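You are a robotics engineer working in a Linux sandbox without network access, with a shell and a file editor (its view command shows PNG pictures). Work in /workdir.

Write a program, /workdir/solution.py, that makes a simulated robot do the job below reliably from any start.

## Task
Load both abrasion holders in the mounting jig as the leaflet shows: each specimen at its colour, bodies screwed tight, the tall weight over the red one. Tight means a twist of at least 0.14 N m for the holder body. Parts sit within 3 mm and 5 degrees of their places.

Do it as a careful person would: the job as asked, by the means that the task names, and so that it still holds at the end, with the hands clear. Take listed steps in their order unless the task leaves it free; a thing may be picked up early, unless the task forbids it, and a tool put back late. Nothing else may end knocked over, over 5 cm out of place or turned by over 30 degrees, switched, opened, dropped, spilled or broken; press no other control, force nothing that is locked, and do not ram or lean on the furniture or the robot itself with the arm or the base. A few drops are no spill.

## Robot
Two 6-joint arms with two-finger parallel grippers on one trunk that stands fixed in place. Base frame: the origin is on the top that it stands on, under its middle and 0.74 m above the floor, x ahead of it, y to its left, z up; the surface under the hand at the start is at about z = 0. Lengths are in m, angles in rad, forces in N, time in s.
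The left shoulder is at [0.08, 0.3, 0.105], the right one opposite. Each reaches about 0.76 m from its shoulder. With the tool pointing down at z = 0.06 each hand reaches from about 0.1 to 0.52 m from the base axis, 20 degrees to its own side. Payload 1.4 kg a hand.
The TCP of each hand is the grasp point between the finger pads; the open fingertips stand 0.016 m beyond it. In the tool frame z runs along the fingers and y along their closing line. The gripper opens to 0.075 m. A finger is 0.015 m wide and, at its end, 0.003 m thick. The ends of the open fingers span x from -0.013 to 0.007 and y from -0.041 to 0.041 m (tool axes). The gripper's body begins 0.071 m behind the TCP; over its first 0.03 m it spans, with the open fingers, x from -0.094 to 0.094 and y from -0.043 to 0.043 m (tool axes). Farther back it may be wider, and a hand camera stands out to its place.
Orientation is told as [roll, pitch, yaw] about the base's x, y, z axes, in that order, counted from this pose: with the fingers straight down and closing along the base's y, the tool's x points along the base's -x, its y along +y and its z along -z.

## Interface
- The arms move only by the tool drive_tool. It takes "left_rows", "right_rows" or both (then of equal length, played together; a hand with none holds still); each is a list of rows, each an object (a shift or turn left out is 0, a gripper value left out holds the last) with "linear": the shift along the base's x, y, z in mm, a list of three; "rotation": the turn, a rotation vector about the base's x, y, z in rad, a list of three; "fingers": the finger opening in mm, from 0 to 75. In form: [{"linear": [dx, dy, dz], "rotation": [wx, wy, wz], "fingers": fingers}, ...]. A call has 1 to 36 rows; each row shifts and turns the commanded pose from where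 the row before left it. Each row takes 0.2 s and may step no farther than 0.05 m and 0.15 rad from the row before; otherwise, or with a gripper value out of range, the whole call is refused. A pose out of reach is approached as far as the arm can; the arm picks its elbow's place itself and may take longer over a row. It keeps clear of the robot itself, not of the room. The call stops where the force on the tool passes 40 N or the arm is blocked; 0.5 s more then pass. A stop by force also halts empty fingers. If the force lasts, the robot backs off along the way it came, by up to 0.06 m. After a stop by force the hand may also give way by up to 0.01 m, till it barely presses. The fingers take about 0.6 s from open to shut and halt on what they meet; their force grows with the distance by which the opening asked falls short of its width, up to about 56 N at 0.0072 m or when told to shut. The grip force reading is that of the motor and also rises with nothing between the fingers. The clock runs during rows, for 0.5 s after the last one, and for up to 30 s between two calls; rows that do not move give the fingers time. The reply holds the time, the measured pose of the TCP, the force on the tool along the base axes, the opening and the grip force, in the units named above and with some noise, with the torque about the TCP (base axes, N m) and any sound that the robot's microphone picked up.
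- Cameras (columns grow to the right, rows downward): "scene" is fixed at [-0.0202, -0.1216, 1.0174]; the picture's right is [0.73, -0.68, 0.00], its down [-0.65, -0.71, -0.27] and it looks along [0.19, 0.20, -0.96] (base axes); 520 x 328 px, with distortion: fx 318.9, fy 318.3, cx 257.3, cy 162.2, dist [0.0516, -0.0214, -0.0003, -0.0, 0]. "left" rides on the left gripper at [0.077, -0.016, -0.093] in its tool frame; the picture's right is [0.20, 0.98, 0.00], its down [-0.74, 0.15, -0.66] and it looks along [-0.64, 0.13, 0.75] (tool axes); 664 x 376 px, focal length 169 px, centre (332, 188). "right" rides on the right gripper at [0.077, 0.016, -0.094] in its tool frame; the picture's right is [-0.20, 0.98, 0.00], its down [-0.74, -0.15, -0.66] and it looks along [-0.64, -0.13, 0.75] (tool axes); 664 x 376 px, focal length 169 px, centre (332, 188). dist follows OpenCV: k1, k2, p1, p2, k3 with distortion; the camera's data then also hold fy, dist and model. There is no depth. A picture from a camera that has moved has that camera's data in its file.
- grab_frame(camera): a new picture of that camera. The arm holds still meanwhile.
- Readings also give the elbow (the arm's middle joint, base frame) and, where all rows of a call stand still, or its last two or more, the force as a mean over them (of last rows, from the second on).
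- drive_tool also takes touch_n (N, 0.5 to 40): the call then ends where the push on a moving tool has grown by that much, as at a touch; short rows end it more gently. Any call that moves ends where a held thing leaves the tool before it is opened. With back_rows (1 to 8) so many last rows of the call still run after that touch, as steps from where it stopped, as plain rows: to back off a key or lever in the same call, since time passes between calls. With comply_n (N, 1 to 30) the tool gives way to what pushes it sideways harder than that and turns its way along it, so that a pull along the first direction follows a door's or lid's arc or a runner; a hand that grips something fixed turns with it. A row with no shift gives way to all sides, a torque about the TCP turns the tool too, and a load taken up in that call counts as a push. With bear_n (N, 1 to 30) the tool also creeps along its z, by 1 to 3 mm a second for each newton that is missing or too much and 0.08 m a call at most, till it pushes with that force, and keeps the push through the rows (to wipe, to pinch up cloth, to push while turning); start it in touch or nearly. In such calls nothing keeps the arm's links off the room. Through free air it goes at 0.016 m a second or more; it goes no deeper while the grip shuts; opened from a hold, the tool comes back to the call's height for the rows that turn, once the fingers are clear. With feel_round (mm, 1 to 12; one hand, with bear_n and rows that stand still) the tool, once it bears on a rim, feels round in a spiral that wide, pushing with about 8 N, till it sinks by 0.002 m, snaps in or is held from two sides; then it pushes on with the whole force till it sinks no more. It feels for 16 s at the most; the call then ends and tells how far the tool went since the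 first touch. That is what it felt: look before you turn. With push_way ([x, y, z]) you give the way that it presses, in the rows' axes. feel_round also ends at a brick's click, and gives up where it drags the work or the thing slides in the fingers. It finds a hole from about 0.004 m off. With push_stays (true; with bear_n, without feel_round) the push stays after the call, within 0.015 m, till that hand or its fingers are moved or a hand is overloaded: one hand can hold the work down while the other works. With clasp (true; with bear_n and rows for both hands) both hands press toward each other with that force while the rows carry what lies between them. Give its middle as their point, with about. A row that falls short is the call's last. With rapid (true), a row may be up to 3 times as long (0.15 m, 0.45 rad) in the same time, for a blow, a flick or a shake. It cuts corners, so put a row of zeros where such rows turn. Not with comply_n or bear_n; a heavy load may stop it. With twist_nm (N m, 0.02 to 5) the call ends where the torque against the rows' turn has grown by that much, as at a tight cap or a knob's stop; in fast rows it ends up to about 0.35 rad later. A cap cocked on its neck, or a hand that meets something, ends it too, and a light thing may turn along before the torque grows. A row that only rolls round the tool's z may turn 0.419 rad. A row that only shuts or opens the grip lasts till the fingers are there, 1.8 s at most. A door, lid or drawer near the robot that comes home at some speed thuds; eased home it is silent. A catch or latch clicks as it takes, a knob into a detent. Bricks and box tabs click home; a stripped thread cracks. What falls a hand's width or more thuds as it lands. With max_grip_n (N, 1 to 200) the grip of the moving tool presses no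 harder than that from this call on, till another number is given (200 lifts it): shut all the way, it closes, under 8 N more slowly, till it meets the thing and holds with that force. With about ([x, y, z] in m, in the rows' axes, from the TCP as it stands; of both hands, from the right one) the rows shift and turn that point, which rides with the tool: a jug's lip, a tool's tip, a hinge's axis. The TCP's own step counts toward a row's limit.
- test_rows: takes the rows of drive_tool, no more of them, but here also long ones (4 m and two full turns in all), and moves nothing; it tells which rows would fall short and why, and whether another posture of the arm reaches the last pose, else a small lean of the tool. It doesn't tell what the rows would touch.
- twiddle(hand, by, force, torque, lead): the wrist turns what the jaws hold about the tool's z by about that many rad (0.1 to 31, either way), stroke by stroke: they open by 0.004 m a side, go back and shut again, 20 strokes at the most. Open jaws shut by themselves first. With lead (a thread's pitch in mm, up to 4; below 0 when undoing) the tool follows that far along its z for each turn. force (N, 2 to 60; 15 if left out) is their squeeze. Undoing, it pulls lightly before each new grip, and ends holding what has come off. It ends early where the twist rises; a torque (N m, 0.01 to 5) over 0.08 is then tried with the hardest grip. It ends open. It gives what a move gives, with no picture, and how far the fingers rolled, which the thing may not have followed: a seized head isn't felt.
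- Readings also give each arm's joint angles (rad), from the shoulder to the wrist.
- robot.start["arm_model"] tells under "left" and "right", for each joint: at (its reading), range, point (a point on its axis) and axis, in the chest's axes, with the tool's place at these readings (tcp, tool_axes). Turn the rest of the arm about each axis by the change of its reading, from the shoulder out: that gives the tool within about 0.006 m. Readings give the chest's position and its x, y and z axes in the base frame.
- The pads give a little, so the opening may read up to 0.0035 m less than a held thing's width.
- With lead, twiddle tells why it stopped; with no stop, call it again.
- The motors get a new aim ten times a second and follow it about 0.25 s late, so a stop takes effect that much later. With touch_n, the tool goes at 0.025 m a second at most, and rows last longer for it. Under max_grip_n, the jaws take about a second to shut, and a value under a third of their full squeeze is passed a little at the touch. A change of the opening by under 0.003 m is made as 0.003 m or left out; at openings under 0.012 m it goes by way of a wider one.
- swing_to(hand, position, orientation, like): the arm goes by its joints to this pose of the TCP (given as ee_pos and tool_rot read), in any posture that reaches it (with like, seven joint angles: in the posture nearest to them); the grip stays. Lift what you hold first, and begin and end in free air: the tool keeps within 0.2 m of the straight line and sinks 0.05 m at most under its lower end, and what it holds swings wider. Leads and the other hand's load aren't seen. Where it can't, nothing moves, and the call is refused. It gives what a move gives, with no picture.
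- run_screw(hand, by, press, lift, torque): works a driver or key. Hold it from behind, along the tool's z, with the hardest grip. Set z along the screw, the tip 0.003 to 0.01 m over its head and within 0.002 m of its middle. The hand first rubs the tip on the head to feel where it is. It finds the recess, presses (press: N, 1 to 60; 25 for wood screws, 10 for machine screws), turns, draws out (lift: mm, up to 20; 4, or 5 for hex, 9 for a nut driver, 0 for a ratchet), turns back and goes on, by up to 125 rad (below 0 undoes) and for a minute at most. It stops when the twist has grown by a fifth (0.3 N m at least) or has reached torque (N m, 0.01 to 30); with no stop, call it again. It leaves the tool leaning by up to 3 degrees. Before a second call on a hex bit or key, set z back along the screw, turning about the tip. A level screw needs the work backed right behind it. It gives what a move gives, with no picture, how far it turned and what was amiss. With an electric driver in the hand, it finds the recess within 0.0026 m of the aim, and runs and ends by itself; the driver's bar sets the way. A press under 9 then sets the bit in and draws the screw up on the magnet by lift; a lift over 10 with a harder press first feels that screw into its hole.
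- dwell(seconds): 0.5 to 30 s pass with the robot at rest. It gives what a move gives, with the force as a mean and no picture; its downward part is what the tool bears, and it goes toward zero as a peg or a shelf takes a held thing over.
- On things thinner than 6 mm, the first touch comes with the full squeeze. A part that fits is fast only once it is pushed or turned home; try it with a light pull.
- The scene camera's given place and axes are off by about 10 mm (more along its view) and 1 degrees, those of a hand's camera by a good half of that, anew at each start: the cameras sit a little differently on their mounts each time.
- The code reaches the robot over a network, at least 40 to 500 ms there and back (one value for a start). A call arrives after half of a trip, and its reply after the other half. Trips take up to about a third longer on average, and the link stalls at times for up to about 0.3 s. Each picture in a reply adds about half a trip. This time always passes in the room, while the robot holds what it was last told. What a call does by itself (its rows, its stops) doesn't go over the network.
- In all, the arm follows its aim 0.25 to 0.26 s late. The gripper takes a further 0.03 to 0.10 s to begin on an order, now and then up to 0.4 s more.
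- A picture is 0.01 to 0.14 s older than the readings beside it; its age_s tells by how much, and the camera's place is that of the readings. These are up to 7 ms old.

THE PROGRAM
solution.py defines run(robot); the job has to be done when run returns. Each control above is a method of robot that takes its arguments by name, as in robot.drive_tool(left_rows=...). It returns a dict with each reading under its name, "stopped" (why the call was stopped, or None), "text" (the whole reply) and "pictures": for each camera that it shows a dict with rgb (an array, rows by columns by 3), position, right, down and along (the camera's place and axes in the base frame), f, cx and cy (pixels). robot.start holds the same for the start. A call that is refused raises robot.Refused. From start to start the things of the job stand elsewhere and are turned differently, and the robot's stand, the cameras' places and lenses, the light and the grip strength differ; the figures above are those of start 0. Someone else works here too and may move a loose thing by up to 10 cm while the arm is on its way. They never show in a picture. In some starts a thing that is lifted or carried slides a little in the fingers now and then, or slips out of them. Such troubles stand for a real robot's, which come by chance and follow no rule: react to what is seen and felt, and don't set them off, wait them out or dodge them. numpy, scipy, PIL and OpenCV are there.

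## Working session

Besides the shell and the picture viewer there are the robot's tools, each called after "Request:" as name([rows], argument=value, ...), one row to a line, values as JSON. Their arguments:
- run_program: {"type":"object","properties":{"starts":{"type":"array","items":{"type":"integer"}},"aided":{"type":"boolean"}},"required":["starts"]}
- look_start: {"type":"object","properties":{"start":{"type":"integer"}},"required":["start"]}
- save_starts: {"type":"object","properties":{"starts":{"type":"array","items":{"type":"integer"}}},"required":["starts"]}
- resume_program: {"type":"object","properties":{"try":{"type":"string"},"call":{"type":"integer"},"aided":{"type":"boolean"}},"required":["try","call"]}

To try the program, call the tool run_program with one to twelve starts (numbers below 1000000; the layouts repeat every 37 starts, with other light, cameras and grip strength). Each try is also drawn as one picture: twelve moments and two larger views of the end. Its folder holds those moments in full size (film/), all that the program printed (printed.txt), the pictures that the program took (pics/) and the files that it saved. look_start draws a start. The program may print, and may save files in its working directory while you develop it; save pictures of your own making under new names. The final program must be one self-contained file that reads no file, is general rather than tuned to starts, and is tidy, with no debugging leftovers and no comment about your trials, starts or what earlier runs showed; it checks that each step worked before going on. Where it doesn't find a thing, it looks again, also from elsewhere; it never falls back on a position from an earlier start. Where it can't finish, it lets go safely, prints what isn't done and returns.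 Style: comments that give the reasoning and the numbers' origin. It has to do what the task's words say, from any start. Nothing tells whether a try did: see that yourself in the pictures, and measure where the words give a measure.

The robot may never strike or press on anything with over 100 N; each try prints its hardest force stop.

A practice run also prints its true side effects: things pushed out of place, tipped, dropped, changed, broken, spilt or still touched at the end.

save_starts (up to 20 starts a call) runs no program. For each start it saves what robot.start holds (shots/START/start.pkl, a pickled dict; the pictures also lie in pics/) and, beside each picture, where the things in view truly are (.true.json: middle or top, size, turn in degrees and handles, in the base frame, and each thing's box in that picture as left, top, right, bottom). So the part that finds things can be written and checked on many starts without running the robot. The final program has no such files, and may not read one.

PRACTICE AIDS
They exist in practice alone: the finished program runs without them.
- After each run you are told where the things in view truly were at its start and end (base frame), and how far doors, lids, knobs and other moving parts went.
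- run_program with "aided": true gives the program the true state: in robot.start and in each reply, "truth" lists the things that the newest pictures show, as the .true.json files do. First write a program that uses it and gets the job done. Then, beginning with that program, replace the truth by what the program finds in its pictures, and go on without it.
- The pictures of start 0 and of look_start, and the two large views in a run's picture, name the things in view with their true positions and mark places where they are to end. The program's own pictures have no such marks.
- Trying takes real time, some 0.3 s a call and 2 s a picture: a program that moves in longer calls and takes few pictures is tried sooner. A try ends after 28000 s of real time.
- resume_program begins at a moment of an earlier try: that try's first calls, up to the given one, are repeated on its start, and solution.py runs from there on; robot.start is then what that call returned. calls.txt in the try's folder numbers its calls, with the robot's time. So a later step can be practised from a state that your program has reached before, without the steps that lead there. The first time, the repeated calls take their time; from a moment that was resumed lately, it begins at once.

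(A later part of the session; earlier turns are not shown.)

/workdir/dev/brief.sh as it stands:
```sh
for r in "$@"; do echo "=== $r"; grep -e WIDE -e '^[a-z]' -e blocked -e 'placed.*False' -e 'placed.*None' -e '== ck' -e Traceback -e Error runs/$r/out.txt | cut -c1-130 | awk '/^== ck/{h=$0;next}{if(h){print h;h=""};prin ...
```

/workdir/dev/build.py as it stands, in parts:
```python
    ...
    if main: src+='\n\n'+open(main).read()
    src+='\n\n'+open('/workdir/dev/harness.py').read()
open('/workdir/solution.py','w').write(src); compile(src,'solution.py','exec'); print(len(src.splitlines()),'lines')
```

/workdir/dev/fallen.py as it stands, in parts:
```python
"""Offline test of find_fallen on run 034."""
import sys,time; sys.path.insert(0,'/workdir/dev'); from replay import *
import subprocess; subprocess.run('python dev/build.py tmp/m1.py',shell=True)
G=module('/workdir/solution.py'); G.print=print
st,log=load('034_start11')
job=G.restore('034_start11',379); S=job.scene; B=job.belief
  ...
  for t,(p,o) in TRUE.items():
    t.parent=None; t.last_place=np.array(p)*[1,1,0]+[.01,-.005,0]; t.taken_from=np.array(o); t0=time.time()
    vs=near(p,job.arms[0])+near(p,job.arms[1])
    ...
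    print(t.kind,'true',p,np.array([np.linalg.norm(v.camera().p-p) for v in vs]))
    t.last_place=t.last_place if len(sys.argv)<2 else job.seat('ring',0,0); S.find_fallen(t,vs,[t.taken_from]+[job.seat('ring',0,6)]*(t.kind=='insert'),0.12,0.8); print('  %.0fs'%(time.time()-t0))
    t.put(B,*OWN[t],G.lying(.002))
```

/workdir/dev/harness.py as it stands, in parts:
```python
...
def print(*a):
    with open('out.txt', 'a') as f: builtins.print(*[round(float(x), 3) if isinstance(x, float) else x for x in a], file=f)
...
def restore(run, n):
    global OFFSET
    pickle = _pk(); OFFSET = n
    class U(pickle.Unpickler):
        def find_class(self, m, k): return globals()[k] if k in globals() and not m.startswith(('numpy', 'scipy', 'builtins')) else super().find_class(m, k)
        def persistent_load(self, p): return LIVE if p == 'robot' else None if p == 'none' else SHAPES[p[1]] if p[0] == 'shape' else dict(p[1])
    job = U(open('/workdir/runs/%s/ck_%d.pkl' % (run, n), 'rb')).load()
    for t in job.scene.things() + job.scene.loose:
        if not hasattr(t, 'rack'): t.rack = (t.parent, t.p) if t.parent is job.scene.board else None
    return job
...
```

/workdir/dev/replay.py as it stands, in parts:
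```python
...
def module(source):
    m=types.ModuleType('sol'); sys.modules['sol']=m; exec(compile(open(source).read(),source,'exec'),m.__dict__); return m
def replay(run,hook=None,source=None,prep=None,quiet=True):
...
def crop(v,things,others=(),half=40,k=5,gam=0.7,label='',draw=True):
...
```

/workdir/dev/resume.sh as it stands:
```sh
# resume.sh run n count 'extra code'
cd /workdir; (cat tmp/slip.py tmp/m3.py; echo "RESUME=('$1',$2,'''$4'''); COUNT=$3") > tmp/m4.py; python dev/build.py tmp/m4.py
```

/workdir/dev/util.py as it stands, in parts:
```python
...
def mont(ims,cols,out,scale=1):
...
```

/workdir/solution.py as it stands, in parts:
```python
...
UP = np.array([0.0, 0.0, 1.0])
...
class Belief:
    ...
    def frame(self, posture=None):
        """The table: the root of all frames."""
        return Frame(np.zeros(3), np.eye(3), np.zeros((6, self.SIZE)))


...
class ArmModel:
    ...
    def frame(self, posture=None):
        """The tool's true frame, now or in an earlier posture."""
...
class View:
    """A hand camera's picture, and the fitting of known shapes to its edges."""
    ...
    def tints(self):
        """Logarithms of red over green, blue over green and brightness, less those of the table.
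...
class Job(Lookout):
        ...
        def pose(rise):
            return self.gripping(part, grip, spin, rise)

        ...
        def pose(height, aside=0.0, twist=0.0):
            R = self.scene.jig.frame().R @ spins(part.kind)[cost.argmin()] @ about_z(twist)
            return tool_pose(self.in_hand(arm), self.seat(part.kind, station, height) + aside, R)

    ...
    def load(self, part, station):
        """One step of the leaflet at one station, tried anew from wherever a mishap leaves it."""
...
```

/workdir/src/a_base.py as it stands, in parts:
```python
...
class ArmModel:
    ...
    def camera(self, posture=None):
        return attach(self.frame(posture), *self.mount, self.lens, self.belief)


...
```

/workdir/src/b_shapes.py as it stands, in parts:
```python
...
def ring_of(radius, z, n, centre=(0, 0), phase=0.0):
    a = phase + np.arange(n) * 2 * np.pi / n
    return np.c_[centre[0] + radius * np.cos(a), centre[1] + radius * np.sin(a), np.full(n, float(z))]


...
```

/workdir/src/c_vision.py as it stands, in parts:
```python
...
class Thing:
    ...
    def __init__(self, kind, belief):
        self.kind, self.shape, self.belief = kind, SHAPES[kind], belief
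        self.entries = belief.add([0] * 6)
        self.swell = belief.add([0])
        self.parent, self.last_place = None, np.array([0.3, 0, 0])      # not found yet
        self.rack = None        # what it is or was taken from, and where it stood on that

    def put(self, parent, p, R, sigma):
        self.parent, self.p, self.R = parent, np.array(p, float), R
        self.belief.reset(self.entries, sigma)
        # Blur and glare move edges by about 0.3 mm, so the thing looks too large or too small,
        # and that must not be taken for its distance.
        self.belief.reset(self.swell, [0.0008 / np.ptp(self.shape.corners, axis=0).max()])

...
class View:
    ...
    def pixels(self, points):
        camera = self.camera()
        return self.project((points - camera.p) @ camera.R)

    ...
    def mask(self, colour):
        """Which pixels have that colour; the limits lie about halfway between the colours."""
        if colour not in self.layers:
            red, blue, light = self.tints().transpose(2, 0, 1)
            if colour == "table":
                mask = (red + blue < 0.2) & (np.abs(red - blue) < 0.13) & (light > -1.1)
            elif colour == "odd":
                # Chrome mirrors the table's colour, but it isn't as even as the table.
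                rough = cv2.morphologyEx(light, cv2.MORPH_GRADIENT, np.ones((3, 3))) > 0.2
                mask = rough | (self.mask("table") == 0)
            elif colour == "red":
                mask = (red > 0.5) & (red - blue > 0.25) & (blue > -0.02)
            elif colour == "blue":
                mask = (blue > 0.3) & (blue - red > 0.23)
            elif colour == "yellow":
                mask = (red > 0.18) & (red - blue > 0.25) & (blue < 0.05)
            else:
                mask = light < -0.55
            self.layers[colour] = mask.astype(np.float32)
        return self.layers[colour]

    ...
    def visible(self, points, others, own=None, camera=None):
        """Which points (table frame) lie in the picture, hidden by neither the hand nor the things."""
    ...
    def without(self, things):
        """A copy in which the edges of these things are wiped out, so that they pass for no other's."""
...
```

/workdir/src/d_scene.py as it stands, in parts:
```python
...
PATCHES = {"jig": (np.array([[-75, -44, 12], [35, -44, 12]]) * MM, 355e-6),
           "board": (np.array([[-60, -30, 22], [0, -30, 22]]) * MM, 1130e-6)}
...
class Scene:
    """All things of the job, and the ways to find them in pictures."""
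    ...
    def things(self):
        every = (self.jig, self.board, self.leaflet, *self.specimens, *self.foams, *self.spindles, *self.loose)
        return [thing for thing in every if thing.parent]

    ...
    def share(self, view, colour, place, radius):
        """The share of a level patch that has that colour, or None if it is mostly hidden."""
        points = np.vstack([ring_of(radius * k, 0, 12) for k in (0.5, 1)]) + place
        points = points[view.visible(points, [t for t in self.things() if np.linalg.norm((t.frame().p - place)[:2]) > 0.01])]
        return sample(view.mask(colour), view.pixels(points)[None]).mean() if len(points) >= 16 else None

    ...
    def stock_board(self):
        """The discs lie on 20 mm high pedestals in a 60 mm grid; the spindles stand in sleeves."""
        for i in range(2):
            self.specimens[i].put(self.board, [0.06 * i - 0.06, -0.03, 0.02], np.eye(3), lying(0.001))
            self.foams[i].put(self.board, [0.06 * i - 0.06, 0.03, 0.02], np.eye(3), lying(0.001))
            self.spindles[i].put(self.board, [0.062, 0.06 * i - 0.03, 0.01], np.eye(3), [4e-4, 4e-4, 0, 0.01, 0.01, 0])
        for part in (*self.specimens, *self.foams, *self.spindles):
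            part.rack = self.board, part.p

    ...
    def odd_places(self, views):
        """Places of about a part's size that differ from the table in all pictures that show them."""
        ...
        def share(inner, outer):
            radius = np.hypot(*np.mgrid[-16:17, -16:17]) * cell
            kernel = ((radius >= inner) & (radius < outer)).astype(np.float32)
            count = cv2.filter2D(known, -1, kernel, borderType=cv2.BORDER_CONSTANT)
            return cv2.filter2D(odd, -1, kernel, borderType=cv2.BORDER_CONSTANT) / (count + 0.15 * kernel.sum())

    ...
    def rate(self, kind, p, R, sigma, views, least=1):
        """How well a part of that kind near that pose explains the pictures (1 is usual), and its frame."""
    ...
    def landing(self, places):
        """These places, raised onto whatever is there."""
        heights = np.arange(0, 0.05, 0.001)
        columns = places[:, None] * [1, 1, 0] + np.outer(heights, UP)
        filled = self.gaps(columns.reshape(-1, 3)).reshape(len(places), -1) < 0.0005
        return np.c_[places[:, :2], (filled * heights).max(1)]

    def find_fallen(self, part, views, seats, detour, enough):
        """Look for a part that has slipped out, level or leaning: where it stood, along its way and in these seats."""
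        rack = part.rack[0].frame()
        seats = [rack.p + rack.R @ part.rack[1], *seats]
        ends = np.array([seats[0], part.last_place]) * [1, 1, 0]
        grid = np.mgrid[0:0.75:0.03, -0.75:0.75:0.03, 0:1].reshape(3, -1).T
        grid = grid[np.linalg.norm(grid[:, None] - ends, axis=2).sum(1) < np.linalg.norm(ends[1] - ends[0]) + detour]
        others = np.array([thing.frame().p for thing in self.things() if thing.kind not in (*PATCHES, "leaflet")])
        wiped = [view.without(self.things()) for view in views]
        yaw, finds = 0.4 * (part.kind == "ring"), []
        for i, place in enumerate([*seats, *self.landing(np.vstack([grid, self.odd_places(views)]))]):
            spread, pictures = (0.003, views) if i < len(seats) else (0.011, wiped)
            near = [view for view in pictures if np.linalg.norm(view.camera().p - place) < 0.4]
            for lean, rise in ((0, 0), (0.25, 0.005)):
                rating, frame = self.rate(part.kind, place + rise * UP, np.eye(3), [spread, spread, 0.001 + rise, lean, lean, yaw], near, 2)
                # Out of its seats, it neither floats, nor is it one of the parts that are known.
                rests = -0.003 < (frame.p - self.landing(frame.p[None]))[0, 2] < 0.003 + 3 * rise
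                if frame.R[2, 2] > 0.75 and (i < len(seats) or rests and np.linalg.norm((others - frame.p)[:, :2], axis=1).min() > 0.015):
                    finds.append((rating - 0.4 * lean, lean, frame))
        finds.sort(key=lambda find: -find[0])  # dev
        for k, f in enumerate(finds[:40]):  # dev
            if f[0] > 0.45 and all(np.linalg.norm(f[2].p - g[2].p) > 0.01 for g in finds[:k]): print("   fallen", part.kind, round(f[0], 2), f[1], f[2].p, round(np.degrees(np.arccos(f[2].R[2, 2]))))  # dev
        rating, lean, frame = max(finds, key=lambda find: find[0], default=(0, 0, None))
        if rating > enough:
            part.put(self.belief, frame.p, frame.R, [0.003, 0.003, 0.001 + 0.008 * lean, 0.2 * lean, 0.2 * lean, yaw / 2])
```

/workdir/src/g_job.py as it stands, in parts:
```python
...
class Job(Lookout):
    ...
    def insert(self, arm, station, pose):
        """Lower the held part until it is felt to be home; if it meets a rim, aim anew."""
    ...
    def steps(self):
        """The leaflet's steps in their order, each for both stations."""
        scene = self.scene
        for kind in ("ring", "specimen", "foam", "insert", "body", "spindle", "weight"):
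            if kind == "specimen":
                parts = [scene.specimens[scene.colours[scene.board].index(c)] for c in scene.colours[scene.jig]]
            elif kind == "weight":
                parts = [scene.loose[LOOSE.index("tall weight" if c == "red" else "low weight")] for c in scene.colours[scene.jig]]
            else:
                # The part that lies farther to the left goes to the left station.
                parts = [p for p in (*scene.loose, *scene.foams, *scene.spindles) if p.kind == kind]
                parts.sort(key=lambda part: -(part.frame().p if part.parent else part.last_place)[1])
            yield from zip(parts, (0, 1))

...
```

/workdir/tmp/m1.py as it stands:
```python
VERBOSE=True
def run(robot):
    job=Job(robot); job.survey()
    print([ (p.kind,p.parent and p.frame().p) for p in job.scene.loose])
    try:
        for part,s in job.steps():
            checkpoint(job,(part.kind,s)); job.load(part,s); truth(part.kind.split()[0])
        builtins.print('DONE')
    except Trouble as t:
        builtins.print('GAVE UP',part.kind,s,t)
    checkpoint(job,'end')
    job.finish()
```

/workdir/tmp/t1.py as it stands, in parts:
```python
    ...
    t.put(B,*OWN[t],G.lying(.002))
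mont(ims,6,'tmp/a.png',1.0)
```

Request:
resume_program(try="032_start11", call=226, aided=true)

```text
start 11: the program ran to its end; ended at 654 s after 119 calls; force stops 0; side effects: none; picture: runs/038_start11/film.png
truly, at the start (base frame, m): holder ring middle [0.106, 0.17, 0.008], turned 158.0 degrees; blue specimen disc middle [0.223, 0.149, 0.021], turned -57.0 degrees; foam disc middle [0.274, 0.181, 0.022], turned -57.0 degrees; holder insert middle [0.621, -0.24, 0.01], turned 69.0 degrees; holder spindle middle [0.289, 0.046, 0.058], turned -57.0 degrees; low loading weight middle [0.462, -0.045, 0.01], turned -146.0 degrees; holder ring middle [0.247, -0.153, 0.008], turned -142.0 degrees; red specimen disc middle [0.256, 0.098, 0.021], turned -57.0 degrees; foam disc middle [0.306, 0.131, 0.022], turned -57.0 degrees; holder insert middle [0.551, -0.093, 0.01], turned -162.0 degrees; holder spindle middle [0.34, 0.078, 0.058], turned -57.0 degrees; tall loading weight middle [0.58, -0.164, 0.016], turned -50.0 degrees; holder body middle [0.413, -0.266, 0.024], turned 23.0 degrees; holder body middle [0.479, -0.403, 0.024], turned -91.0 degrees; specimen board middle [0.281, 0.114, 0.017], turned -57.0 degrees; leaflet middle [0.567, 0.102, 0.133], turned -44.0 degrees
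truly, at the end (base frame, m): holder ring middle [0.336, -0.067, 0.02], turned 75.0 degrees; blue specimen disc middle [0.336, -0.067, 0.015], turned -67.0 degrees; foam disc middle [0.34, -0.03, 0.022], turned -85.0 degrees; holder insert middle [0.621, -0.24, 0.01], turned 69.0 degrees; holder spindle middle [0.289, 0.046, 0.058], turned -57.0 degrees; low loading weight middle [0.462, -0.045, 0.01], turned -146.0 degrees; holder ring middle [0.413, -0.145, 0.02], turned -165.0 degrees; red specimen disc middle [0.413, -0.145, 0.015], turned -106.0 degrees; foam disc middle [0.306, 0.131, 0.022], turned -57.0 degrees; holder insert middle [0.551, -0.093, 0.01], turned -162.0 degrees; holder spindle middle [0.34, 0.078, 0.058], turned -57.0 degrees; tall loading weight middle [0.58, -0.164, 0.016], turned -50.0 degrees; holder body middle [0.413, -0.266, 0.024], turned 23.0 degrees; holder body middle [0.479, -0.403, 0.024], turned -91.0 degrees; iron middle [0.566, 0.778, 0.215], turned -135.0 degrees; iron heat dial middle [0.555, 0.767, 0.218], turned to 0.0 degrees (shut 0.0, open 270.0)
truly, parts that move: iron heat dial turns from 0 (shut) to 270 (open) degrees: 0 at the start, 0 to 0 on the way, 0 at the end
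GAVE UP foam 0 the foam isn't found
calls 119 pictures 32 real 550s cpu 361s
```

```bash
cd /workdir && grep -v -e settle -e ' fit ' -e 'TRUE.*board' runs/038_start11/out.txt | cut -c1-150 | uniq | head -30; cat > tmp/t2.py <<'E'
import sys; sys.path.insert(0,'/workdir/dev'); from replay import *
TRUE=np.array([.331,-.030,.0205]); ims=[]
def prep(G):
    def ff(S,part,views,seats,detour,enough): G.V=list(views); G.S=S; G.PART=part
    G.Scene.find_fallen=ff
G=replay('038_start11',prep=prep); S=G.S
print(len(G.V), G.PART.last_place, S.landing(np.array([[.33,-.03,0]])))
for v in G.V:
    c=v.camera(); d=np.linalg.norm(c.p-TRUE); vis=v.visible(G.ring_of(.025,.02,8)+TRUE,S.things()).sum()
    if d<.3:
        w=v.without(S.things())
        r,f=S.rate('foam',TRUE,np.eye(3),[.011,.011,.006,.25,.25,0],[w])
        print(v.arm.name,v.posture.q.round(2),round(d,2),v.pixels(TRUE[None])[0].round(),vis,round(r,2),f.p,round(np.degrees(np.arccos(f.R[2,2]))))
        if len(ims)<12:
            S.probe.put(S.belief,f.p,f.R,[0]*6); ims.append(crop(v,[S.probe],S.things(),40,2.6 and 3))
            w.image=np.dstack([np.linalg.norm(w.layers[0],axis=2)*255]*3); ims.append(crop(w,[S.probe],S.things(),40,3,draw=False))
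mont(ims,6,'tmp/a.png',0.9)
E
python tmp/t2.py 2>&1 | tail -16
```

```text
== ck 226 ('foam', 0)
  choose foam 0 left 0.584 take 0.548 tilt 0.12 0 0.008 None
   gripped foam 0.035 1.4
  ** SLIP foam [ 0.33  -0.033  0.059]
      TRUE foam disc {'centre': [0.34, -0.03, 0.022], 'yaw': -85.0, 'tilt': 28, 'foot_top_z': [0.01, 0.033]}
      TRUE foam disc {'centre': [0.306, 0.131, 0.022], 'yaw': -57.0, 'tilt': 0, 'foot_top_z': [0.02, 0.023]}
foam: the foam has slipped out of the fingers
    shown 1.0
foam: the foam isn't in the ring
   fallen foam 0.5 0.25 [ 0.332 -0.029  0.02 ] 26
   fallen foam 0.49 0.25 [ 0.33  -0.031  0.024] 27
   fallen foam 0.5 0.25 [ 0.479 -0.05   0.036] 33
   fallen foam 0.49 0.25 [ 0.33  -0.031  0.024] 27
foam: the foam isn't found
== ck 345 end
GAVE UP foam 0 the foam isn't found
24 [ 0.326 -0.067  0.   ] [[ 0.33  -0.03   0.011]]
right [ 0.71  0.49  1.39  1.22  1.54 -0.02] 0.17 [361. 169.] 7 0.54 [ 0.33  -0.032  0.022] 26
right [0.63 0.47 1.44 1.21 1.56 0.68] 0.15 [379. 142.] 7 0.59 [ 0.331 -0.03   0.02 ] 26
right [ 0.78  0.44  1.47  1.2   1.55 -0.72] 0.17 [339. 181.] 8 0.34 [ 0.331 -0.03   0.021] 0
right [ 0.75 -0.12  1.68  1.17  1.57  0.  ] 0.29 [343. 125.] 8 0.07 [ 0.331 -0.03   0.021] 0
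left [0.92 0.83 0.79 1.34 1.6  0.44] 0.17 [379. 129.] 8 0.49 [ 0.331 -0.03   0.021] 0
left [ 0.96  0.83  0.81  1.36  1.48 -0.56] 0.15 [345. 105.] 8 0.72 [ 0.33  -0.032  0.021] 21
left [0.88 0.78 0.9  1.37 1.65 1.19] 0.17 [359. 165.] 7 0.56 [ 0.331 -0.029  0.018] 28
left [1.   0.08 1.56 0.95 1.57 0.  ] 0.26 [368.  96.] 8 0.51 [ 0.301 -0.033  0.015] 54
```

View /workdir/tmp/a.png

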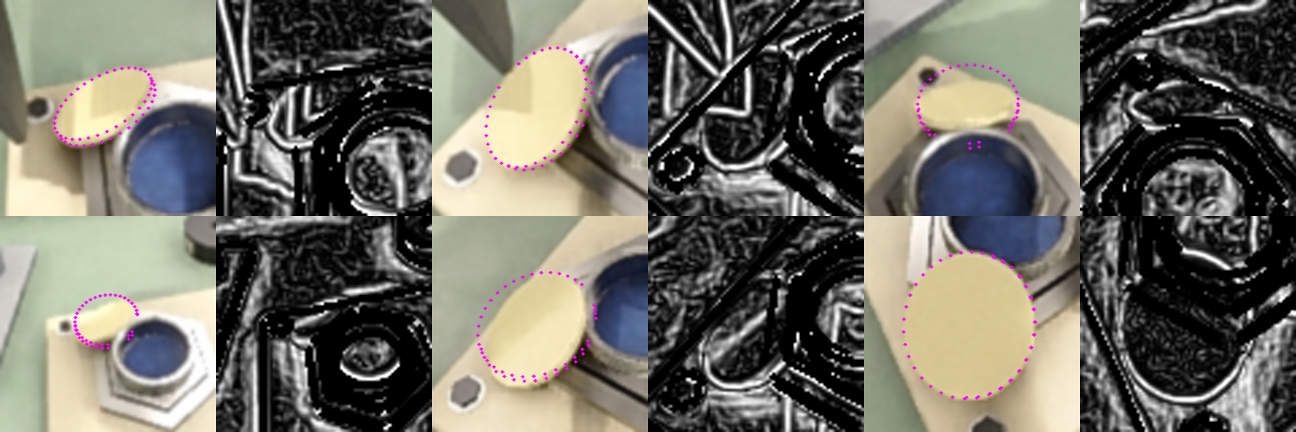

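```bash
cd /workdir && python - <<'E'
p='src/d_scene.py'; s=open(p).read()
a=s.index('    def find_fallen(self')
s=s[:a]+'''    def find_fallen(self, part, views, seats, detour, enough):
        """Look for a part that has slipped out, level or leaning: where it stood, in these seats and along its way."""
        rack = part.rack[0].frame()
        seats = [rack.p + rack.R @ part.rack[1], *seats]
        ends = np.array([seats[0], part.last_place]) * [1, 1, 0]
        grid = np.mgrid[0:0.75:0.03, -0.75:0.75:0.03, 0:1].reshape(3, -1).T
        grid = grid[np.linalg.norm(grid[:, None] - ends, axis=2).sum(1) < np.linalg.norm(ends[1] - ends[0]) + detour]
        others = np.array([thing.frame().p for thing in self.things() if thing.kind not in (*PATCHES, "leaflet")])
        wiped, finds = [view.without(self.things()) for view in views], []

        def rate(p, R, sigma, pictures):
            return self.rate(part.kind, p, R, sigma, [v for v in pictures if np.linalg.norm(v.camera().p - p) < 0.4], 2)

        for i, place in enumerate([*seats, *self.landing(np.vstack([grid, self.odd_places(views)]))]):
            spread, pictures = (0.003, views) if i < len(seats) else (0.011, wiped)
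            for lean, rise in ((0, 0), (0.25, 0.005)):
                sigma = np.array([spread, spread, 0.001 + rise, lean, lean, 0.4 * (part.kind == "ring")])
                rating, (p, R, _) = rate(place + rise * UP, np.eye(3), sigma, pictures)
                # Out of its seats, it neither floats nor is one of the parts that are known.
                rests = -0.003 < (p - self.landing(p[None]))[0, 2] < 0.003 + 3 * rise
                if rating > 0.33 and R[2, 2] > 0.75 and (i < len(seats) or rests and np.hypot(*(others - p).T[:2]).min() > 0.015):
                    # Wiping has taken some of its own edges too, so the whole pictures judge the pose.
                    sigma = np.minimum(sigma, [0.002, 0.002, 0.002, 0.06, 0.06, 0.1])
                    rating, (p, R, _) = rate(p, R, sigma, views)
                    finds.append((rating - 0.3 * lean, p, R, sigma))
        finds.sort(key=lambda find: -find[0])  # dev
        for k, f in enumerate(finds[:40]):  # dev
            if f[0] > 0.5 and all(np.linalg.norm(f[1] - g[1]) > 0.01 for g in finds[:k]): print("   fallen", part.kind, round(f[0], 2), f[1], round(np.degrees(np.arccos(f[2][2, 2]))))  # dev
        rating, *pose = max(finds, key=lambda find: find[0], default=[0])
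        if rating > enough:
            part.put(self.belief, *pose)
'''
open(p,'w').write(s)
p='dev/fallen.py'; s=open(p).read()
s=s.replace("t.taken_from=np.array(o)","t.rack=(B,np.array(o))").replace("[t.taken_from]+[job","[job")
open(p,'w').write(s)
E
cat > tmp/t2.py <<'E'
import sys; sys.path.insert(0,'/workdir/dev'); from replay import *
import subprocess; subprocess.run('python dev/build.py tmp/m1.py',shell=True)
new=open('/workdir/solution.py').read()
def prep(G):
    a=new.index('    def find_fallen(self'); b=new.index('\n\n\n',a)
    ns=dict(G.__dict__); ns['print']=print; exec('class X:\n'+new[a:b],ns)
    def ff(S,part,views,seats,detour,enough): print('round',len(views)); ns['X'].find_fallen(S,part,views,seats,detour,9); 
    def ff2(S,*a):
        ff(S,*a)
        if len(a[1])>4: raise End()
    G.Scene.find_fallen=ff2
G=replay('038_start11',prep=prep)
E
(python tmp/t2.py 2>&1 | tail -16) & python dev/fallen.py 1 2>&1 | grep -v ' fit ' > tmp/o.txt; wait; cat tmp/o.txt
```

```text
2181 lines
round 4
   fallen foam 0.69 [ 0.33  -0.033  0.021] 27
   fallen foam 0.51 [ 0.307 -0.062  0.017] 0
round 8
   fallen foam 0.8 [ 0.33  -0.032  0.022] 26
   fallen foam 0.64 [ 0.557 -0.159  0.033] 0
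   fallen foam 0.53 [ 0.307 -0.062  0.018] 0

2181 lines
belief offset [-0.009  0.     0.   ]
specimen true [0.242 0.28  0.   ] [0.321 0.309 0.275 0.404 0.579 0.493]
   fallen specimen 1.28 [ 0.241  0.28  -0.   ] 0
   fallen specimen 0.86 [0.246 0.145 0.015] 1
   fallen specimen 0.74 [0.37  0.122 0.018] 37
  19s
specimen true [0.25  0.091 0.02 ] [0.329 0.341 0.198 0.249 0.423 0.32 ]
   fallen specimen 1.14 [0.25  0.092 0.019] 0
   fallen specimen 0.74 [0.37  0.122 0.018] 37
  15s
foam true [0.256 0.139 0.01 ] [0.324 0.329 0.209 0.289 0.466 0.364]
   fallen foam 1.11 [0.256 0.138 0.009] 2
  17s
insert true [ 0.327 -0.068  0.02 ] [0.276 0.304 0.453 0.274 0.283 0.323]
   fallen insert 0.73 [ 0.327 -0.064  0.02 ] 29
   fallen insert 0.54 [ 0.338 -0.289  0.   ] 0
   fallen insert 0.52 [ 0.321 -0.037  0.018] 42
  18s
spindle true [0.281 0.046 0.01 ] [0.37  0.383 0.221 0.241 0.412 0.289]
   fallen spindle 0.97 [0.281 0.046 0.009] 0
   fallen spindle 0.61 [0.301 0.033 0.008] 13
  34s
spindle true [ 0.201 -0.203  0.   ] [0.333 0.381 0.514 0.292 0.301 0.303]
   fallen spindle 1.52 [ 0.201 -0.203  0.   ] 0
   fallen spindle 0.58 [ 0.326 -0.032  0.033] 38
  31s
```

```bash
cd /workdir && python - <<'E'
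p='src/d_scene.py'; s=open(p).read()
s=s.replace('''                    finds.append((rating - 0.3 * lean, p, R, sigma))
''','''                    if part.colour:
                        shares = [self.share(view, part.colour, p, 0.01) for view in views]
                        rating *= np.mean([share for share in shares if share is not None] or 0) > 0.4
                    finds.append((rating - 0.3 * lean, p, R, sigma))
''')
s=s.replace('''            self.spindles[i].put(self.board,''','''            self.specimens[i].colour, self.foams[i].colour = self.colours[self.board][i], "yellow"
            self.spindles[i].put(self.board,''')
open(p,'w').write(s)
p='src/c_vision.py'; s=open(p).read()
s=s.replace('''        self.rack = None ''','''        self.colour = None      # only the discs have one of their own
        self.rack = None ''')
s=s.replace('''            elif colour == "yellow":
                mask = (red > 0.18) & (red - blue > 0.25) & (blue < 0.05)
            else:
                mask = light < -0.55
''','''            else:       # yellow
                mask = (red > 0.18) & (red - blue > 0.25) & (blue < 0.05)
''')
open(p,'w').write(s)
p='src/g_job.py'; s=open(p).read()
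s=s.replace("parts = [scene.specimens[scene.colours[scene.board].index(c)] for c in scene.colours[scene.jig]]","parts = [disc for c in scene.colours[scene.jig] for disc in scene.specimens if disc.colour == c]")
open(p,'w').write(s)
p='dev/harness.py'; s=open(p).read()
s=s.replace("        if not hasattr(t, 'rack')","        if not hasattr(t, 'colour'): t.colour = 'yellow' if t.kind == 'foam' else job.scene.colours[job.scene.board][job.scene.specimens.index(t)] if t.kind == 'specimen' else None\n        if not hasattr(t, 'rack')")
open(p,'w').write(s)
E
grep -n '"dark"\|"black"' src/*.py; python dev/fallen.py 1 2>&1 | grep -v ' fit ' | head -12; sh dev/resume.sh 032_start11 226 4 'SLIPS.update({("foam",0):0.85,("foam",1):"lift",("insert",0):"hover",("insert",1):0.8})'
```

```text
2185 lines
belief offset [-0.009  0.     0.   ]
specimen true [0.242 0.28  0.   ] [0.321 0.309 0.275 0.404 0.579 0.493]
   fallen specimen 1.28 [ 0.241  0.28  -0.   ] 0
  23s
specimen true [0.25  0.091 0.02 ] [0.329 0.341 0.198 0.249 0.423 0.32 ]
  17s
foam true [0.256 0.139 0.01 ] [0.324 0.329 0.209 0.289 0.466 0.364]
  20s
insert true [ 0.327 -0.068  0.02 ] [0.276 0.304 0.453 0.274 0.283 0.323]
   fallen insert 0.73 [ 0.327 -0.064  0.02 ] 29
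   fallen insert 0.54 [ 0.338 -0.289  0.   ] 0
2220 lines
```

Request:
resume_program(try="032_start11", call=226, aided=true)

```text
start 11: the program ran to its end; ended at 878 s after 229 calls; force stops 0; side effects: none; picture: runs/039_start11/film.png
truly, at the start (base frame, m): holder ring middle [0.106, 0.17, 0.008], turned 158.0 degrees; blue specimen disc middle [0.223, 0.149, 0.021], turned -57.0 degrees; foam disc middle [0.274, 0.181, 0.022], turned -57.0 degrees; holder insert middle [0.621, -0.24, 0.01], turned 69.0 degrees; holder spindle middle [0.289, 0.046, 0.058], turned -57.0 degrees; low loading weight middle [0.462, -0.045, 0.01], turned -146.0 degrees; holder ring middle [0.247, -0.153, 0.008], turned -142.0 degrees; red specimen disc middle [0.256, 0.098, 0.021], turned -57.0 degrees; foam disc middle [0.306, 0.131, 0.022], turned -57.0 degrees; holder insert middle [0.551, -0.093, 0.01], turned -162.0 degrees; holder spindle middle [0.34, 0.078, 0.058], turned -57.0 degrees; tall loading weight middle [0.58, -0.164, 0.016], turned -50.0 degrees; holder body middle [0.413, -0.266, 0.024], turned 23.0 degrees; holder body middle [0.479, -0.403, 0.024], turned -91.0 degrees; specimen board middle [0.281, 0.114, 0.017], turned -57.0 degrees; leaflet middle [0.567, 0.102, 0.133], turned -44.0 degrees
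truly, at the end (base frame, m): holder ring middle [0.336, -0.067, 0.02], turned 75.0 degrees; foam disc middle [0.336, -0.067, 0.017], turned -113.0 degrees; holder insert middle [0.621, -0.24, 0.01], turned 69.0 degrees; holder spindle middle [0.289, 0.046, 0.058], turned -57.0 degrees; low loading weight middle [0.462, -0.045, 0.01], turned -146.0 degrees; holder ring middle [0.413, -0.145, 0.02], turned -165.0 degrees; red specimen disc middle [0.413, -0.145, 0.015], turned -106.0 degrees; foam disc middle [0.306, 0.129, 0.022], turned -57.0 degrees; holder insert middle [0.551, -0.093, 0.01], turned -162.0 degrees; holder spindle middle [0.34, 0.078, 0.058], turned -57.0 degrees; tall loading weight middle [0.58, -0.164, 0.016], turned -50.0 degrees; holder body middle [0.413, -0.266, 0.024], turned 23.0 degrees; holder body middle [0.479, -0.403, 0.024], turned -91.0 degrees; specimen board middle [0.281, 0.114, 0.017], turned -57.0 degrees
truly, parts that move: iron heat dial turns from 0 (shut) to 270 (open) degrees: 0 at the start, 0 to 0 on the way, 0 at the end
GAVE UP foam 1 the foam isn't found
calls 229 pictures 62 real 691s cpu 337s
```

```bash
cd /workdir && sed -i 's/self.share(view, part.colour, p, 0.01) for view/self.share(view, part.colour, p + 0.005 * UP, 0.008) for view/' src/d_scene.py && python dev/fallen.py 1 2>&1 | grep -v ' fit ' | head -12; grep -v -e settle -e ' fit ' -e 'TRUE.*board' runs/039_start11/out.txt | cut -c1-130 | uniq | head -30
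```

```text
2185 lines
belief offset [-0.009  0.     0.   ]
specimen true [0.242 0.28  0.   ] [0.321 0.309 0.275 0.404 0.579 0.493]
   fallen specimen 1.28 [ 0.241  0.28  -0.   ] 0
  24s
specimen true [0.25  0.091 0.02 ] [0.329 0.341 0.198 0.249 0.423 0.32 ]
   fallen specimen 1.14 [0.25  0.092 0.019] 0
  18s
foam true [0.256 0.139 0.01 ] [0.324 0.329 0.209 0.289 0.466 0.364]
  19s
insert true [ 0.327 -0.068  0.02 ] [0.276 0.304 0.453 0.274 0.283 0.323]
   fallen insert 0.73 [ 0.327 -0.064  0.02 ] 29
== ck 226 ('foam', 0)
  choose foam 0 left 0.584 take 0.548 tilt 0.12 0 0.008 None
   gripped foam 0.035 1.6
  ** SLIP foam [ 0.33  -0.033  0.058]
      TRUE foam disc {'centre': [0.34, -0.03, 0.022], 'yaw': -83.0, 'tilt': 28, 'foot_top_z': [0.01, 0.033]}
      TRUE foam disc {'centre': [0.306, 0.131, 0.022], 'yaw': -57.0, 'tilt': 0, 'foot_top_z': [0.02, 0.023]}
foam: the foam has slipped out of the fingers
    shown 1.0
foam: the foam isn't in the ring
   fallen foam 0.7 [ 0.33  -0.03   0.021] 28
   fallen foam 0.76 [ 0.332 -0.031  0.022] 27
   fallen foam 0.76 [ 0.332 -0.029  0.022] 28
  choose foam 0 right 2.064 take 1.319 tilt 0.6 0 0.008 None
   gripped foam 0.035 1.1
    placed foam True 4.0 0.0
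    shown 0.0
    tamped foam 7.878
      TRUE foam disc {'centre': [0.336, -0.067, 0.017], 'yaw': -113.0, 'tilt': 0, 'foot_top_z': [0.016, 0.019]}
      TRUE foam disc {'centre': [0.306, 0.131, 0.022], 'yaw': -57.0, 'tilt': 0, 'foot_top_z': [0.02, 0.023]}
== ck 336 ('foam', 1)
  choose foam 1 right 1.258 take 1.18 tilt -0.12 0 0.008 None
   gripped foam 0.031 4.6
  ** SLIP foam [0.297 0.131 0.047]
      TRUE foam disc {'centre': [0.336, -0.067, 0.017], 'yaw': -113.0, 'tilt': 0, 'foot_top_z': [0.016, 0.019]}
      TRUE foam disc {'centre': [0.306, 0.129, 0.022], 'yaw': -57.0, 'tilt': 0, 'foot_top_z': [0.02, 0.023]}
foam: the foam has slipped out of the fingers
foam: the foam isn't found
== ck 455 end
```

```bash
cd /workdir && cat > tmp/t3.py <<'E'
import sys,glob; sys.path.insert(0,'/workdir/dev'); from replay import *
G=module('/workdir/solution.py')
for run in sorted(glob.glob('runs/032*'))+sorted(glob.glob('runs/024*'))[:0]+['runs/024_start3','runs/024_start5','runs/024_start17','runs/024_start18','runs/023_start7']:
    st,log=load(run[5:]); out={'foam':[],'red':[],'blue':[]}
    for n,k,r in log[:260]:
        if n!='grab_frame': continue
        P=list(fat(r)['pictures'].values())[0]
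        v=G.View.__new__(G.View); v.image=cv2.GaussianBlur(P['rgb'].astype('f4'),(0,0),.6); v.size=np.array([664,376]); v.layers={}
        for t in r.get('truth') or []:
            key=t['name'].split()[0]
            if key in out and t['centre'][2]>.02 and t['centre'][2]<.023 and t.get('box'):
                b=t['box']; u=((b[0]+b[2])//2,(b[1]+b[3])//2)
                if 15<b[2]-b[0]<70 and 5<u[1]<190 and 5<u[0]<660: out[key].append(v.tints()[int(u[1]),int(u[0])])
    print(run[5:],*[(k,np.percentile(o,[15,85],axis=0)[:,:2].T.round(2).tolist()) for k,o in out.items() if o and k=='foam'],np.percentile([o[0]-o[1] for o in out['foam']],[10,50,90]).round(2))
E
python tmp/t3.py
```

```text
Traceback (most recent call last):
  File "/workdir/tmp/t3.py", line 14, in <module>
    print(run[5:],*[(k,np.percentile(o,[15,85],axis=0)[:,:2].T.round(2).tolist()) for k,o in out.items() if o and k=='foam'],np.percentile([o[0]-o[1] for o in out['foam']],[10,50,90]).round(2))
                                                                                                                             ~~~~~~~~~~~~~^^^^^^^^^^^^^^^^^^^^^^^^^^^^^^^^^^^^^^^^^^^^^
IndexError: index -1 is out of bounds for axis 0 with size 0
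```

```bash
cd /workdir && python - <<'E'
s=open('tmp/t3.py').read()
a=s.index("            if key in out"); b=s.index("    print(run")
s=s[:a]+'''            if key in out and .02<t['centre'][2]<.023:
                d=np.subtract(t['centre'],P['position']); l=np.array([d@P['right'],d@P['down'],d@P['along']]); u=l[:2]/l[2]*P['f']+[P['cx'],P['cy']]
                if 0<l[2] and np.linalg.norm(d)<.16 and 5<u[1]<190 and 5<u[0]<660: out[key].append(v.tints()[int(u[1]),int(u[0])])
'''+s[b:]
s=s.replace("    print(run[5:]","    if out['foam']: print(run[5:]").replace("log[:260]","log[150:330]")
open('tmp/t3.py','w').write(s)
E
python tmp/t3.py 2>&1 | tail -14
```

```text
032_start11 ('foam', [[0.16, 0.2], [-0.22, -0.08]]) [0.22 0.4  0.43]
032_start15 ('foam', [[0.17, 0.2], [-0.19, -0.14]]) [0.29 0.36 0.39]
032_start21 ('foam', [[0.19, 0.2], [-0.2, -0.13]]) [0.31 0.35 0.41]
032_start24 ('foam', [[0.14, 0.2], [-0.18, 0.01]]) [0.13 0.34 0.38]
032_start32 ('foam', [[0.19, 0.21], [-0.19, -0.06]]) [0.23 0.33 0.4 ]
032_start43 ('foam', [[0.18, 0.21], [-0.21, -0.05]]) [0.22 0.39 0.42]
024_start3 ('foam', [[0.12, 0.21], [-0.2, 0.07]]) [0.04 0.37 0.41]
024_start5 ('foam', [[0.15, 0.2], [-0.2, -0.04]]) [0.19 0.36 0.41]
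024_start17 ('foam', [[0.17, 0.2], [-0.21, -0.16]]) [0.33 0.35 0.41]
024_start18 ('foam', [[0.18, 0.21], [-0.23, -0.11]]) [0.28 0.4  0.45]
023_start7 ('foam', [[0.13, 0.22], [-0.26, -0.01]]) [0.13 0.17 0.52]
```

```bash
cd /workdir && sed -i 's/mask = (red > 0.18) & (red - blue > 0.25) & (blue < 0.05)/mask = (red > 0.08) \& (red < 0.45) \& (red - blue > 0.13)/' src/c_vision.py && python dev/fallen.py 1 2>&1 | grep -v ' fit ' | sed -n 9,11p; python dev/build.py tmp/m1.py
```

```text
foam true [0.256 0.139 0.01 ] [0.324 0.329 0.209 0.289 0.466 0.364]
  21s
insert true [ 0.327 -0.068  0.02 ] [0.276 0.304 0.453 0.274 0.283 0.323]
2185 lines
```

Request:
run_program(starts=[19,20,22,26,27,28], aided=true)

```text
start 19: the program ran to its end; ended at 1396 s after 780 calls; force stops 0; side effects: none; picture: runs/040_start19/film.png
truly, at the start (base frame, m): holder ring middle [0.277, 0.33, 0.008], turned 168.0 degrees; blue specimen disc middle [0.413, 0.22, 0.021], turned -90.0 degrees; foam disc middle [0.473, 0.22, 0.022], turned -90.0 degrees; holder insert middle [0.326, -0.27, 0.01], turned 35.0 degrees; holder spindle middle [0.414, 0.098, 0.058], turned -90.0 degrees; low loading weight middle [0.427, -0.288, 0.01], turned 121.0 degrees; holder ring middle [0.139, 0.116, 0.008], turned 112.0 degrees; red specimen disc middle [0.414, 0.16, 0.021], turned -90.0 degrees; foam disc middle [0.474, 0.16, 0.022], turned -90.0 degrees; holder insert middle [0.417, -0.143, 0.01], turned -134.0 degrees; holder spindle middle [0.474, 0.098, 0.058], turned -90.0 degrees; tall loading weight middle [0.395, -0.411, 0.016], turned -135.0 degrees; holder body middle [0.204, -0.147, 0.024], turned -15.0 degrees; holder body middle [0.207, -0.45, 0.024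], turned -157.0 degrees; specimen board middle [0.444, 0.16, 0.017], turned -90.0 degrees; leaflet middle [0.623, -0.044, 0.133], turned -89.0 degrees
truly, at the end (base frame, m): holder spindle middle [0.34, -0.035, 0.094], turned -135.0 degrees; low loading weight middle [0.34, -0.035, 0.111], turned 166.0 degrees; holder ring middle [0.34, -0.145, 0.02], turned 88.0 degrees; holder spindle middle [0.34, -0.145, 0.094], turned -135.0 degrees; tall loading weight middle [0.34, -0.145, 0.116], turned -90.0 degrees; holder body middle [0.34, -0.035, 0.045], turned -76.0 degrees; holder body middle [0.34, -0.145, 0.045], turned -97.0 degrees
DONE
calls 780 pictures 193 real 1679s cpu 88s

start 20: the program ran to its end; ended at 1057 s after 730 calls; force stops 0; side effects: none; picture: runs/040_start20/film.png
truly, at the start (base frame, m): holder ring middle [0.159, -0.055, 0.008], turned 165.0 degrees; blue specimen disc middle [0.42, 0.192, 0.021], turned -110.0 degrees; foam disc middle [0.477, 0.171, 0.022], turned -110.0 degrees; holder insert middle [0.462, -0.084, 0.01], turned 43.0 degrees; holder spindle middle [0.379, 0.077, 0.058], turned -110.0 degrees; low loading weight middle [0.37, -0.289, 0.01], turned 91.0 degrees; holder ring middle [0.219, 0.216, 0.008], turned -8.0 degrees; red specimen disc middle [0.4, 0.135, 0.021], turned -110.0 degrees; foam disc middle [0.457, 0.115, 0.022], turned -110.0 degrees; holder insert middle [0.449, -0.167, 0.01], turned 159.0 degrees; holder spindle middle [0.436, 0.057, 0.058], turned -110.0 degrees; tall loading weight middle [0.469, -0.385, 0.016], turned -99.0 degrees; holder body middle [0.207, -0.381, 0.024], turned 76.0 degrees; holder body middle [0.193, -0.223, 0.024], turned 170.0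 degrees; specimen board middle [0.428, 0.125, 0.017], turned -110.0 degrees; leaflet middle [0.629, -0.09, 0.133], turned -90.0 degrees
truly, at the end (base frame, m): holder ring middle [0.34, -0.145, 0.02], turned 89.0 degrees; holder spindle middle [0.34, -0.035, 0.094], turned -136.0 degrees; low loading weight middle [0.34, -0.035, 0.111], turned 137.0 degrees; holder spindle middle [0.34, -0.145, 0.094], turned -150.0 degrees; tall loading weight middle [0.34, -0.145, 0.116], turned -53.0 degrees; holder body middle [0.34, -0.145, 0.045], turned 140.0 degrees; holder body middle [0.34, -0.035, 0.045], turned -146.0 degrees
DONE
calls 730 pictures 179 real 1419s cpu 88s

start 22: the program ran to its end; ended at 1053 s after 728 calls; force stops 0; side effects: none; picture: runs/040_start22/film.png
truly, at the start (base frame, m): holder ring middle [0.243, 0.27, 0.008], turned 77.0 degrees; blue specimen disc middle [0.349, 0.376, 0.021], turned -87.0 degrees; foam disc middle [0.408, 0.379, 0.022], turned -87.0 degrees; holder insert middle [0.162, -0.135, 0.01], turned -133.0 degrees; holder spindle middle [0.355, 0.254, 0.058], turned -88.0 degrees; low loading weight middle [0.443, -0.177, 0.01], turned -134.0 degrees; holder ring middle [0.23, 0.166, 0.008], turned 134.0 degrees; red specimen disc middle [0.351, 0.316, 0.021], turned -87.0 degrees; foam disc middle [0.411, 0.319, 0.022], turned -87.0 degrees; holder insert middle [0.413, -0.318, 0.01], turned 89.0 degrees; holder spindle middle [0.414, 0.257, 0.058], turned -90.0 degrees; tall loading weight middle [0.24, -0.112, 0.016], turned 116.0 degrees; holder body middle [0.185, 0.017, 0.024], turned 6.0 degrees; holder body middle [0.424, 0.017, 0.024], turned 47.0 degrees; specimen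 board middle [0.381, 0.318, 0.017], turned -87.0 degrees; leaflet middle [0.608, 0.024, 0.133], turned -88.0 degrees
truly, at the end (base frame, m): holder ring middle [0.34, 0.065, 0.02], turned -32.0 degrees; holder spindle middle [0.34, -0.045, 0.094], turned -151.0 degrees; low loading weight middle [0.34, 0.065, 0.111], turned -100.0 degrees; holder ring middle [0.34, -0.045, 0.02], turned 88.0 degrees; holder spindle middle [0.34, 0.065, 0.094], turned -138.0 degrees; tall loading weight middle [0.34, -0.045, 0.116], turned 116.0 degrees; holder body middle [0.34, -0.045, 0.045], turned -24.0 degrees; holder body middle [0.34, 0.065, 0.045], turned 56.0 degrees; specimen board middle [0.381, 0.318, 0.017], turned -87.0 degrees
DONE
calls 728 pictures 181 real 1434s cpu 82s

start 26: the program ran to its end; ended at 1359 s after 799 calls; force stops 0; side effects: none; picture: runs/040_start26/film.png
truly, at the start (base frame, m): holder ring middle [0.21, 0.349, 0.008], turned 172.0 degrees; blue specimen disc middle [0.358, 0.369, 0.021], turned -63.0 degrees; foam disc middle [0.411, 0.396, 0.022], turned -63.0 degrees; holder insert middle [0.48, -0.244, 0.01], turned -67.0 degrees; holder spindle middle [0.414, 0.26, 0.058], turned -63.0 degrees; low loading weight middle [0.465, -0.024, 0.01], turned -83.0 degrees; holder ring middle [0.137, 0.136, 0.008], turned -70.0 degrees; red specimen disc middle [0.385, 0.315, 0.021], turned -63.0 degrees; foam disc middle [0.438, 0.343, 0.022], turned -63.0 degrees; holder insert middle [0.226, 0.166, 0.01], turned 47.0 degrees; holder spindle middle [0.467, 0.288, 0.058], turned -63.0 degrees; tall loading weight middle [0.17, -0.117, 0.016], turned 4.0 degrees; holder body middle [0.235, -0.03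, 0.024], turned -17.0 degrees; holder body middle [0.33, -0.108, 0.024], turned -120.0 degrees; specimen board middle [0.412, 0.329, 0.017], turned -63.0 degrees; leaflet middle [0.629, 0.11, 0.133], turned -90.0 degrees
truly, at the end (base frame, m): holder ring middle [0.34, 0.165, 0.02], turned -152.0 degrees; holder spindle middle [0.34, 0.055, 0.094], turned -90.0 degrees; low loading weight middle [0.34, 0.165, 0.111], turned -98.0 degrees; holder ring middle [0.34, 0.055, 0.02], turned -92.0 degrees; holder spindle middle [0.34, 0.165, 0.094], turned -75.0 degrees; tall loading weight middle [0.34, 0.054, 0.116], turned 36.0 degrees; holder body middle [0.34, 0.165, 0.045], turned 14.0 degrees; holder body middle [0.34, 0.055, 0.045], turned -118.0 degrees; specimen board middle [0.412, 0.329, 0.017], turned -62.0 degrees
DONE
calls 799 pictures 202 real 1639s cpu 134s

start 27: the program ran to its end; ended at 1267 s after 825 calls; force stops 0; side effects: none; picture: runs/040_start27/film.png
truly, at the start (base frame, m): holder ring middle [0.207, -0.008, 0.008], turned -115.0 degrees; blue specimen disc middle [0.388, 0.08, 0.021], turned -79.0 degrees; foam disc middle [0.447, 0.092, 0.022], turned -79.0 degrees; holder insert middle [0.248, -0.09, 0.01], turned 1.0 degrees; holder spindle middle [0.412, -0.04, 0.058], turned -79.0 degrees; low loading weight middle [0.444, -0.283, 0.01], turned 75.0 degrees; holder ring middle [0.339, 0.228, 0.008], turned -93.0 degrees; red specimen disc middle [0.399, 0.021, 0.021], turned -79.0 degrees; foam disc middle [0.458, 0.033, 0.022], turned -79.0 degrees; holder insert middle [0.255, -0.308, 0.01], turned 25.0 degrees; holder spindle middle [0.471, -0.028, 0.058], turned -79.0 degrees; tall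 loading weight middle [0.391, -0.451, 0.016], turned 90.0 degrees; holder body middle [0.417, -0.188, 0.024], turned 93.0 degrees; holder body middle [0.386, -0.366, 0.024], turned 173.0 degrees; leaflet middle [0.623, -0.177, 0.133], turned -91.0 degrees; specimen board middle [0.429, 0.027, 0.017], turned -79.0 degrees
truly, at the end (base frame, m): holder ring middle [0.34, -0.245, 0.02], turned 148.0 degrees; foam disc middle [0.34, -0.135, 0.017], turned -138.0 degrees; holder spindle middle [0.34, -0.245, 0.094], turned -107.0 degrees; low loading weight middle [0.34, -0.135, 0.111], turned 90.0 degrees; holder ring middle [0.34, -0.135, 0.02], turned -152.0 degrees; red specimen disc middle [0.34, -0.245, 0.015], turned -122.0 degrees; foam disc middle [0.34, -0.245, 0.017], turned 155.0 degrees; holder insert middle [0.339, -0.245, 0.029], turned 11.0 degrees; holder spindle middle [0.34, -0.135, 0.094], turned -75.0 degrees; tall loading weight middle [0.341, -0.245, 0.116], turned 135.0 degrees; holder body middle [0.34, -0.135, 0.045], turned 109.0 degrees; holder body middle [0.34, -0.245, 0.045], turned -115.0 degrees
DONE
calls 825 pictures 203 real 1623s cpu 117s

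start 28: the program ran to its end; ended at 1026 s after 740 calls; force stops 0; side effects: none; picture: runs/040_start28/film.png
truly, at the start (base frame, m): holder ring middle [0.16, 0.08, 0.008], turned 30.0 degrees; blue specimen disc middle [0.382, 0.091, 0.021], turned -71.0 degrees; foam disc middle [0.439, 0.111, 0.022], turned -71.0 degrees; holder insert middle [0.164, -0.046, 0.01], turned 147.0 degrees; holder spindle middle [0.422, -0.024, 0.058], turned -71.0 degrees; low loading weight middle [0.479, -0.379, 0.01], turned -143.0 degrees; holder ring middle [0.271, 0.144, 0.008], turned 64.0 degrees; red specimen disc middle [0.402, 0.035, 0.021], turned -71.0 degrees; foam disc middle [0.458, 0.054, 0.022], turned -71.0 degrees; holder insert middle [0.433, -0.543, 0.01], turned -92.0 degrees; holder spindle middle [0.478, -0.005, 0.058], turned -71.0 degrees; tall loading weight middle [0.366, -0.355, 0.016], turned 143.0 degrees; holder body middle [0.536, -0.564, 0.024], turned 54.0 degrees; holder body middle [0.323, -0.451, 0.024], turned 67.0 degrees; leaflet middle [0.629, -0.19, 0.133], turned -90.0 degrees; specimen board middle [0.43, 0.044, 0.017], turned -71.0 degrees
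truly, at the end (base frame, m): holder ring middle [0.34, -0.245, 0.02], turned -32.0 degrees; foam disc middle [0.34, -0.136, 0.017], turned -108.0 degrees; holder spindle middle [0.34, -0.245, 0.094], turned -90.0 degrees; low loading weight middle [0.34, -0.135, 0.111], turned -113.0 degrees; holder ring middle [0.34, -0.135, 0.02], turned 28.0 degrees; holder spindle middle [0.34, -0.135, 0.094], turned -76.0 degrees; tall loading weight middle [0.34, -0.245, 0.116], turned 178.0 degrees; holder body middle [0.34, -0.245, 0.045], turned 97.0 degrees; holder body middle [0.34, -0.135, 0.045], turned 167.0 degrees
DONE
calls 740 pictures 189 real 1411s cpu 82s
```

```bash
cd /workdir && rm -rf tmp/src_040 && cp -r src tmp/src_040 && N=14 sh dev/brief.sh 040_start19 040_start20 040_start22 040_start26 040_start27 040_start28
```

```text
=== 040_start19
== ck 93 ('ring', 1)
ring: things don't lie as they did
== ck 424 ('body', 0)
      WIDE 0 ring 1.03 37 1.1
== ck 542 ('body', 1)
      WIDE 0 ring 1.36 26 1.1
=== 040_start20
=== 040_start22
== ck 365 ('body', 0)
      WIDE 0 ring 1.00 41 1.3
=== 040_start26
== ck 219 ('foam', 1)
foam: the left arm was stopped: stopped in row 5 (left hand): the held thing left the tool; the commanded pose is now the measured
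== ck 480 ('body', 1)
body: the right arm was stopped: stopped in row 7 (right hand): the held thing left the tool; the commanded pose is now the measur
body: the left arm was stopped: stopped in row 6 (left hand): the held thing left the tool; the commanded pose is now the measured
=== 040_start27
== ck 54 ('ring', 0)
    blocked ring 4.656 [-0.914 -3.947] [-0.008  0.021] [2.8, -3.2, -0.6]
    blocked ring 5.115 [-1.607 -0.541] [-0.     0.011] [3.7, -4.7, 1.4]
    blocked ring 4.486 [ 2.588 -6.861] [-0.017  0.034] [4.8, -6.7, 2.3]
== ck 253 ('foam', 0)
foam: the left hand doesn't get to where it should be
== ck 374 ('insert', 0)
    placed insert False 6.5 0.0
== ck 548 ('body', 1)
body: the right arm was stopped: stopped in row 6 (right hand): the held thing left the tool; the commanded pose is now the measur
body: things don't lie as they did
=== 040_start28
== ck 278 ('insert', 0)
      WIDE 0 ring 1.24 85 1.8
    blocked insert 15.655 [-2.896 -5.03 ] [0.001 0.011] [2.8, 0.5, 7.3]
== ck 361 ('body', 0)
body: things don't lie as they did
```

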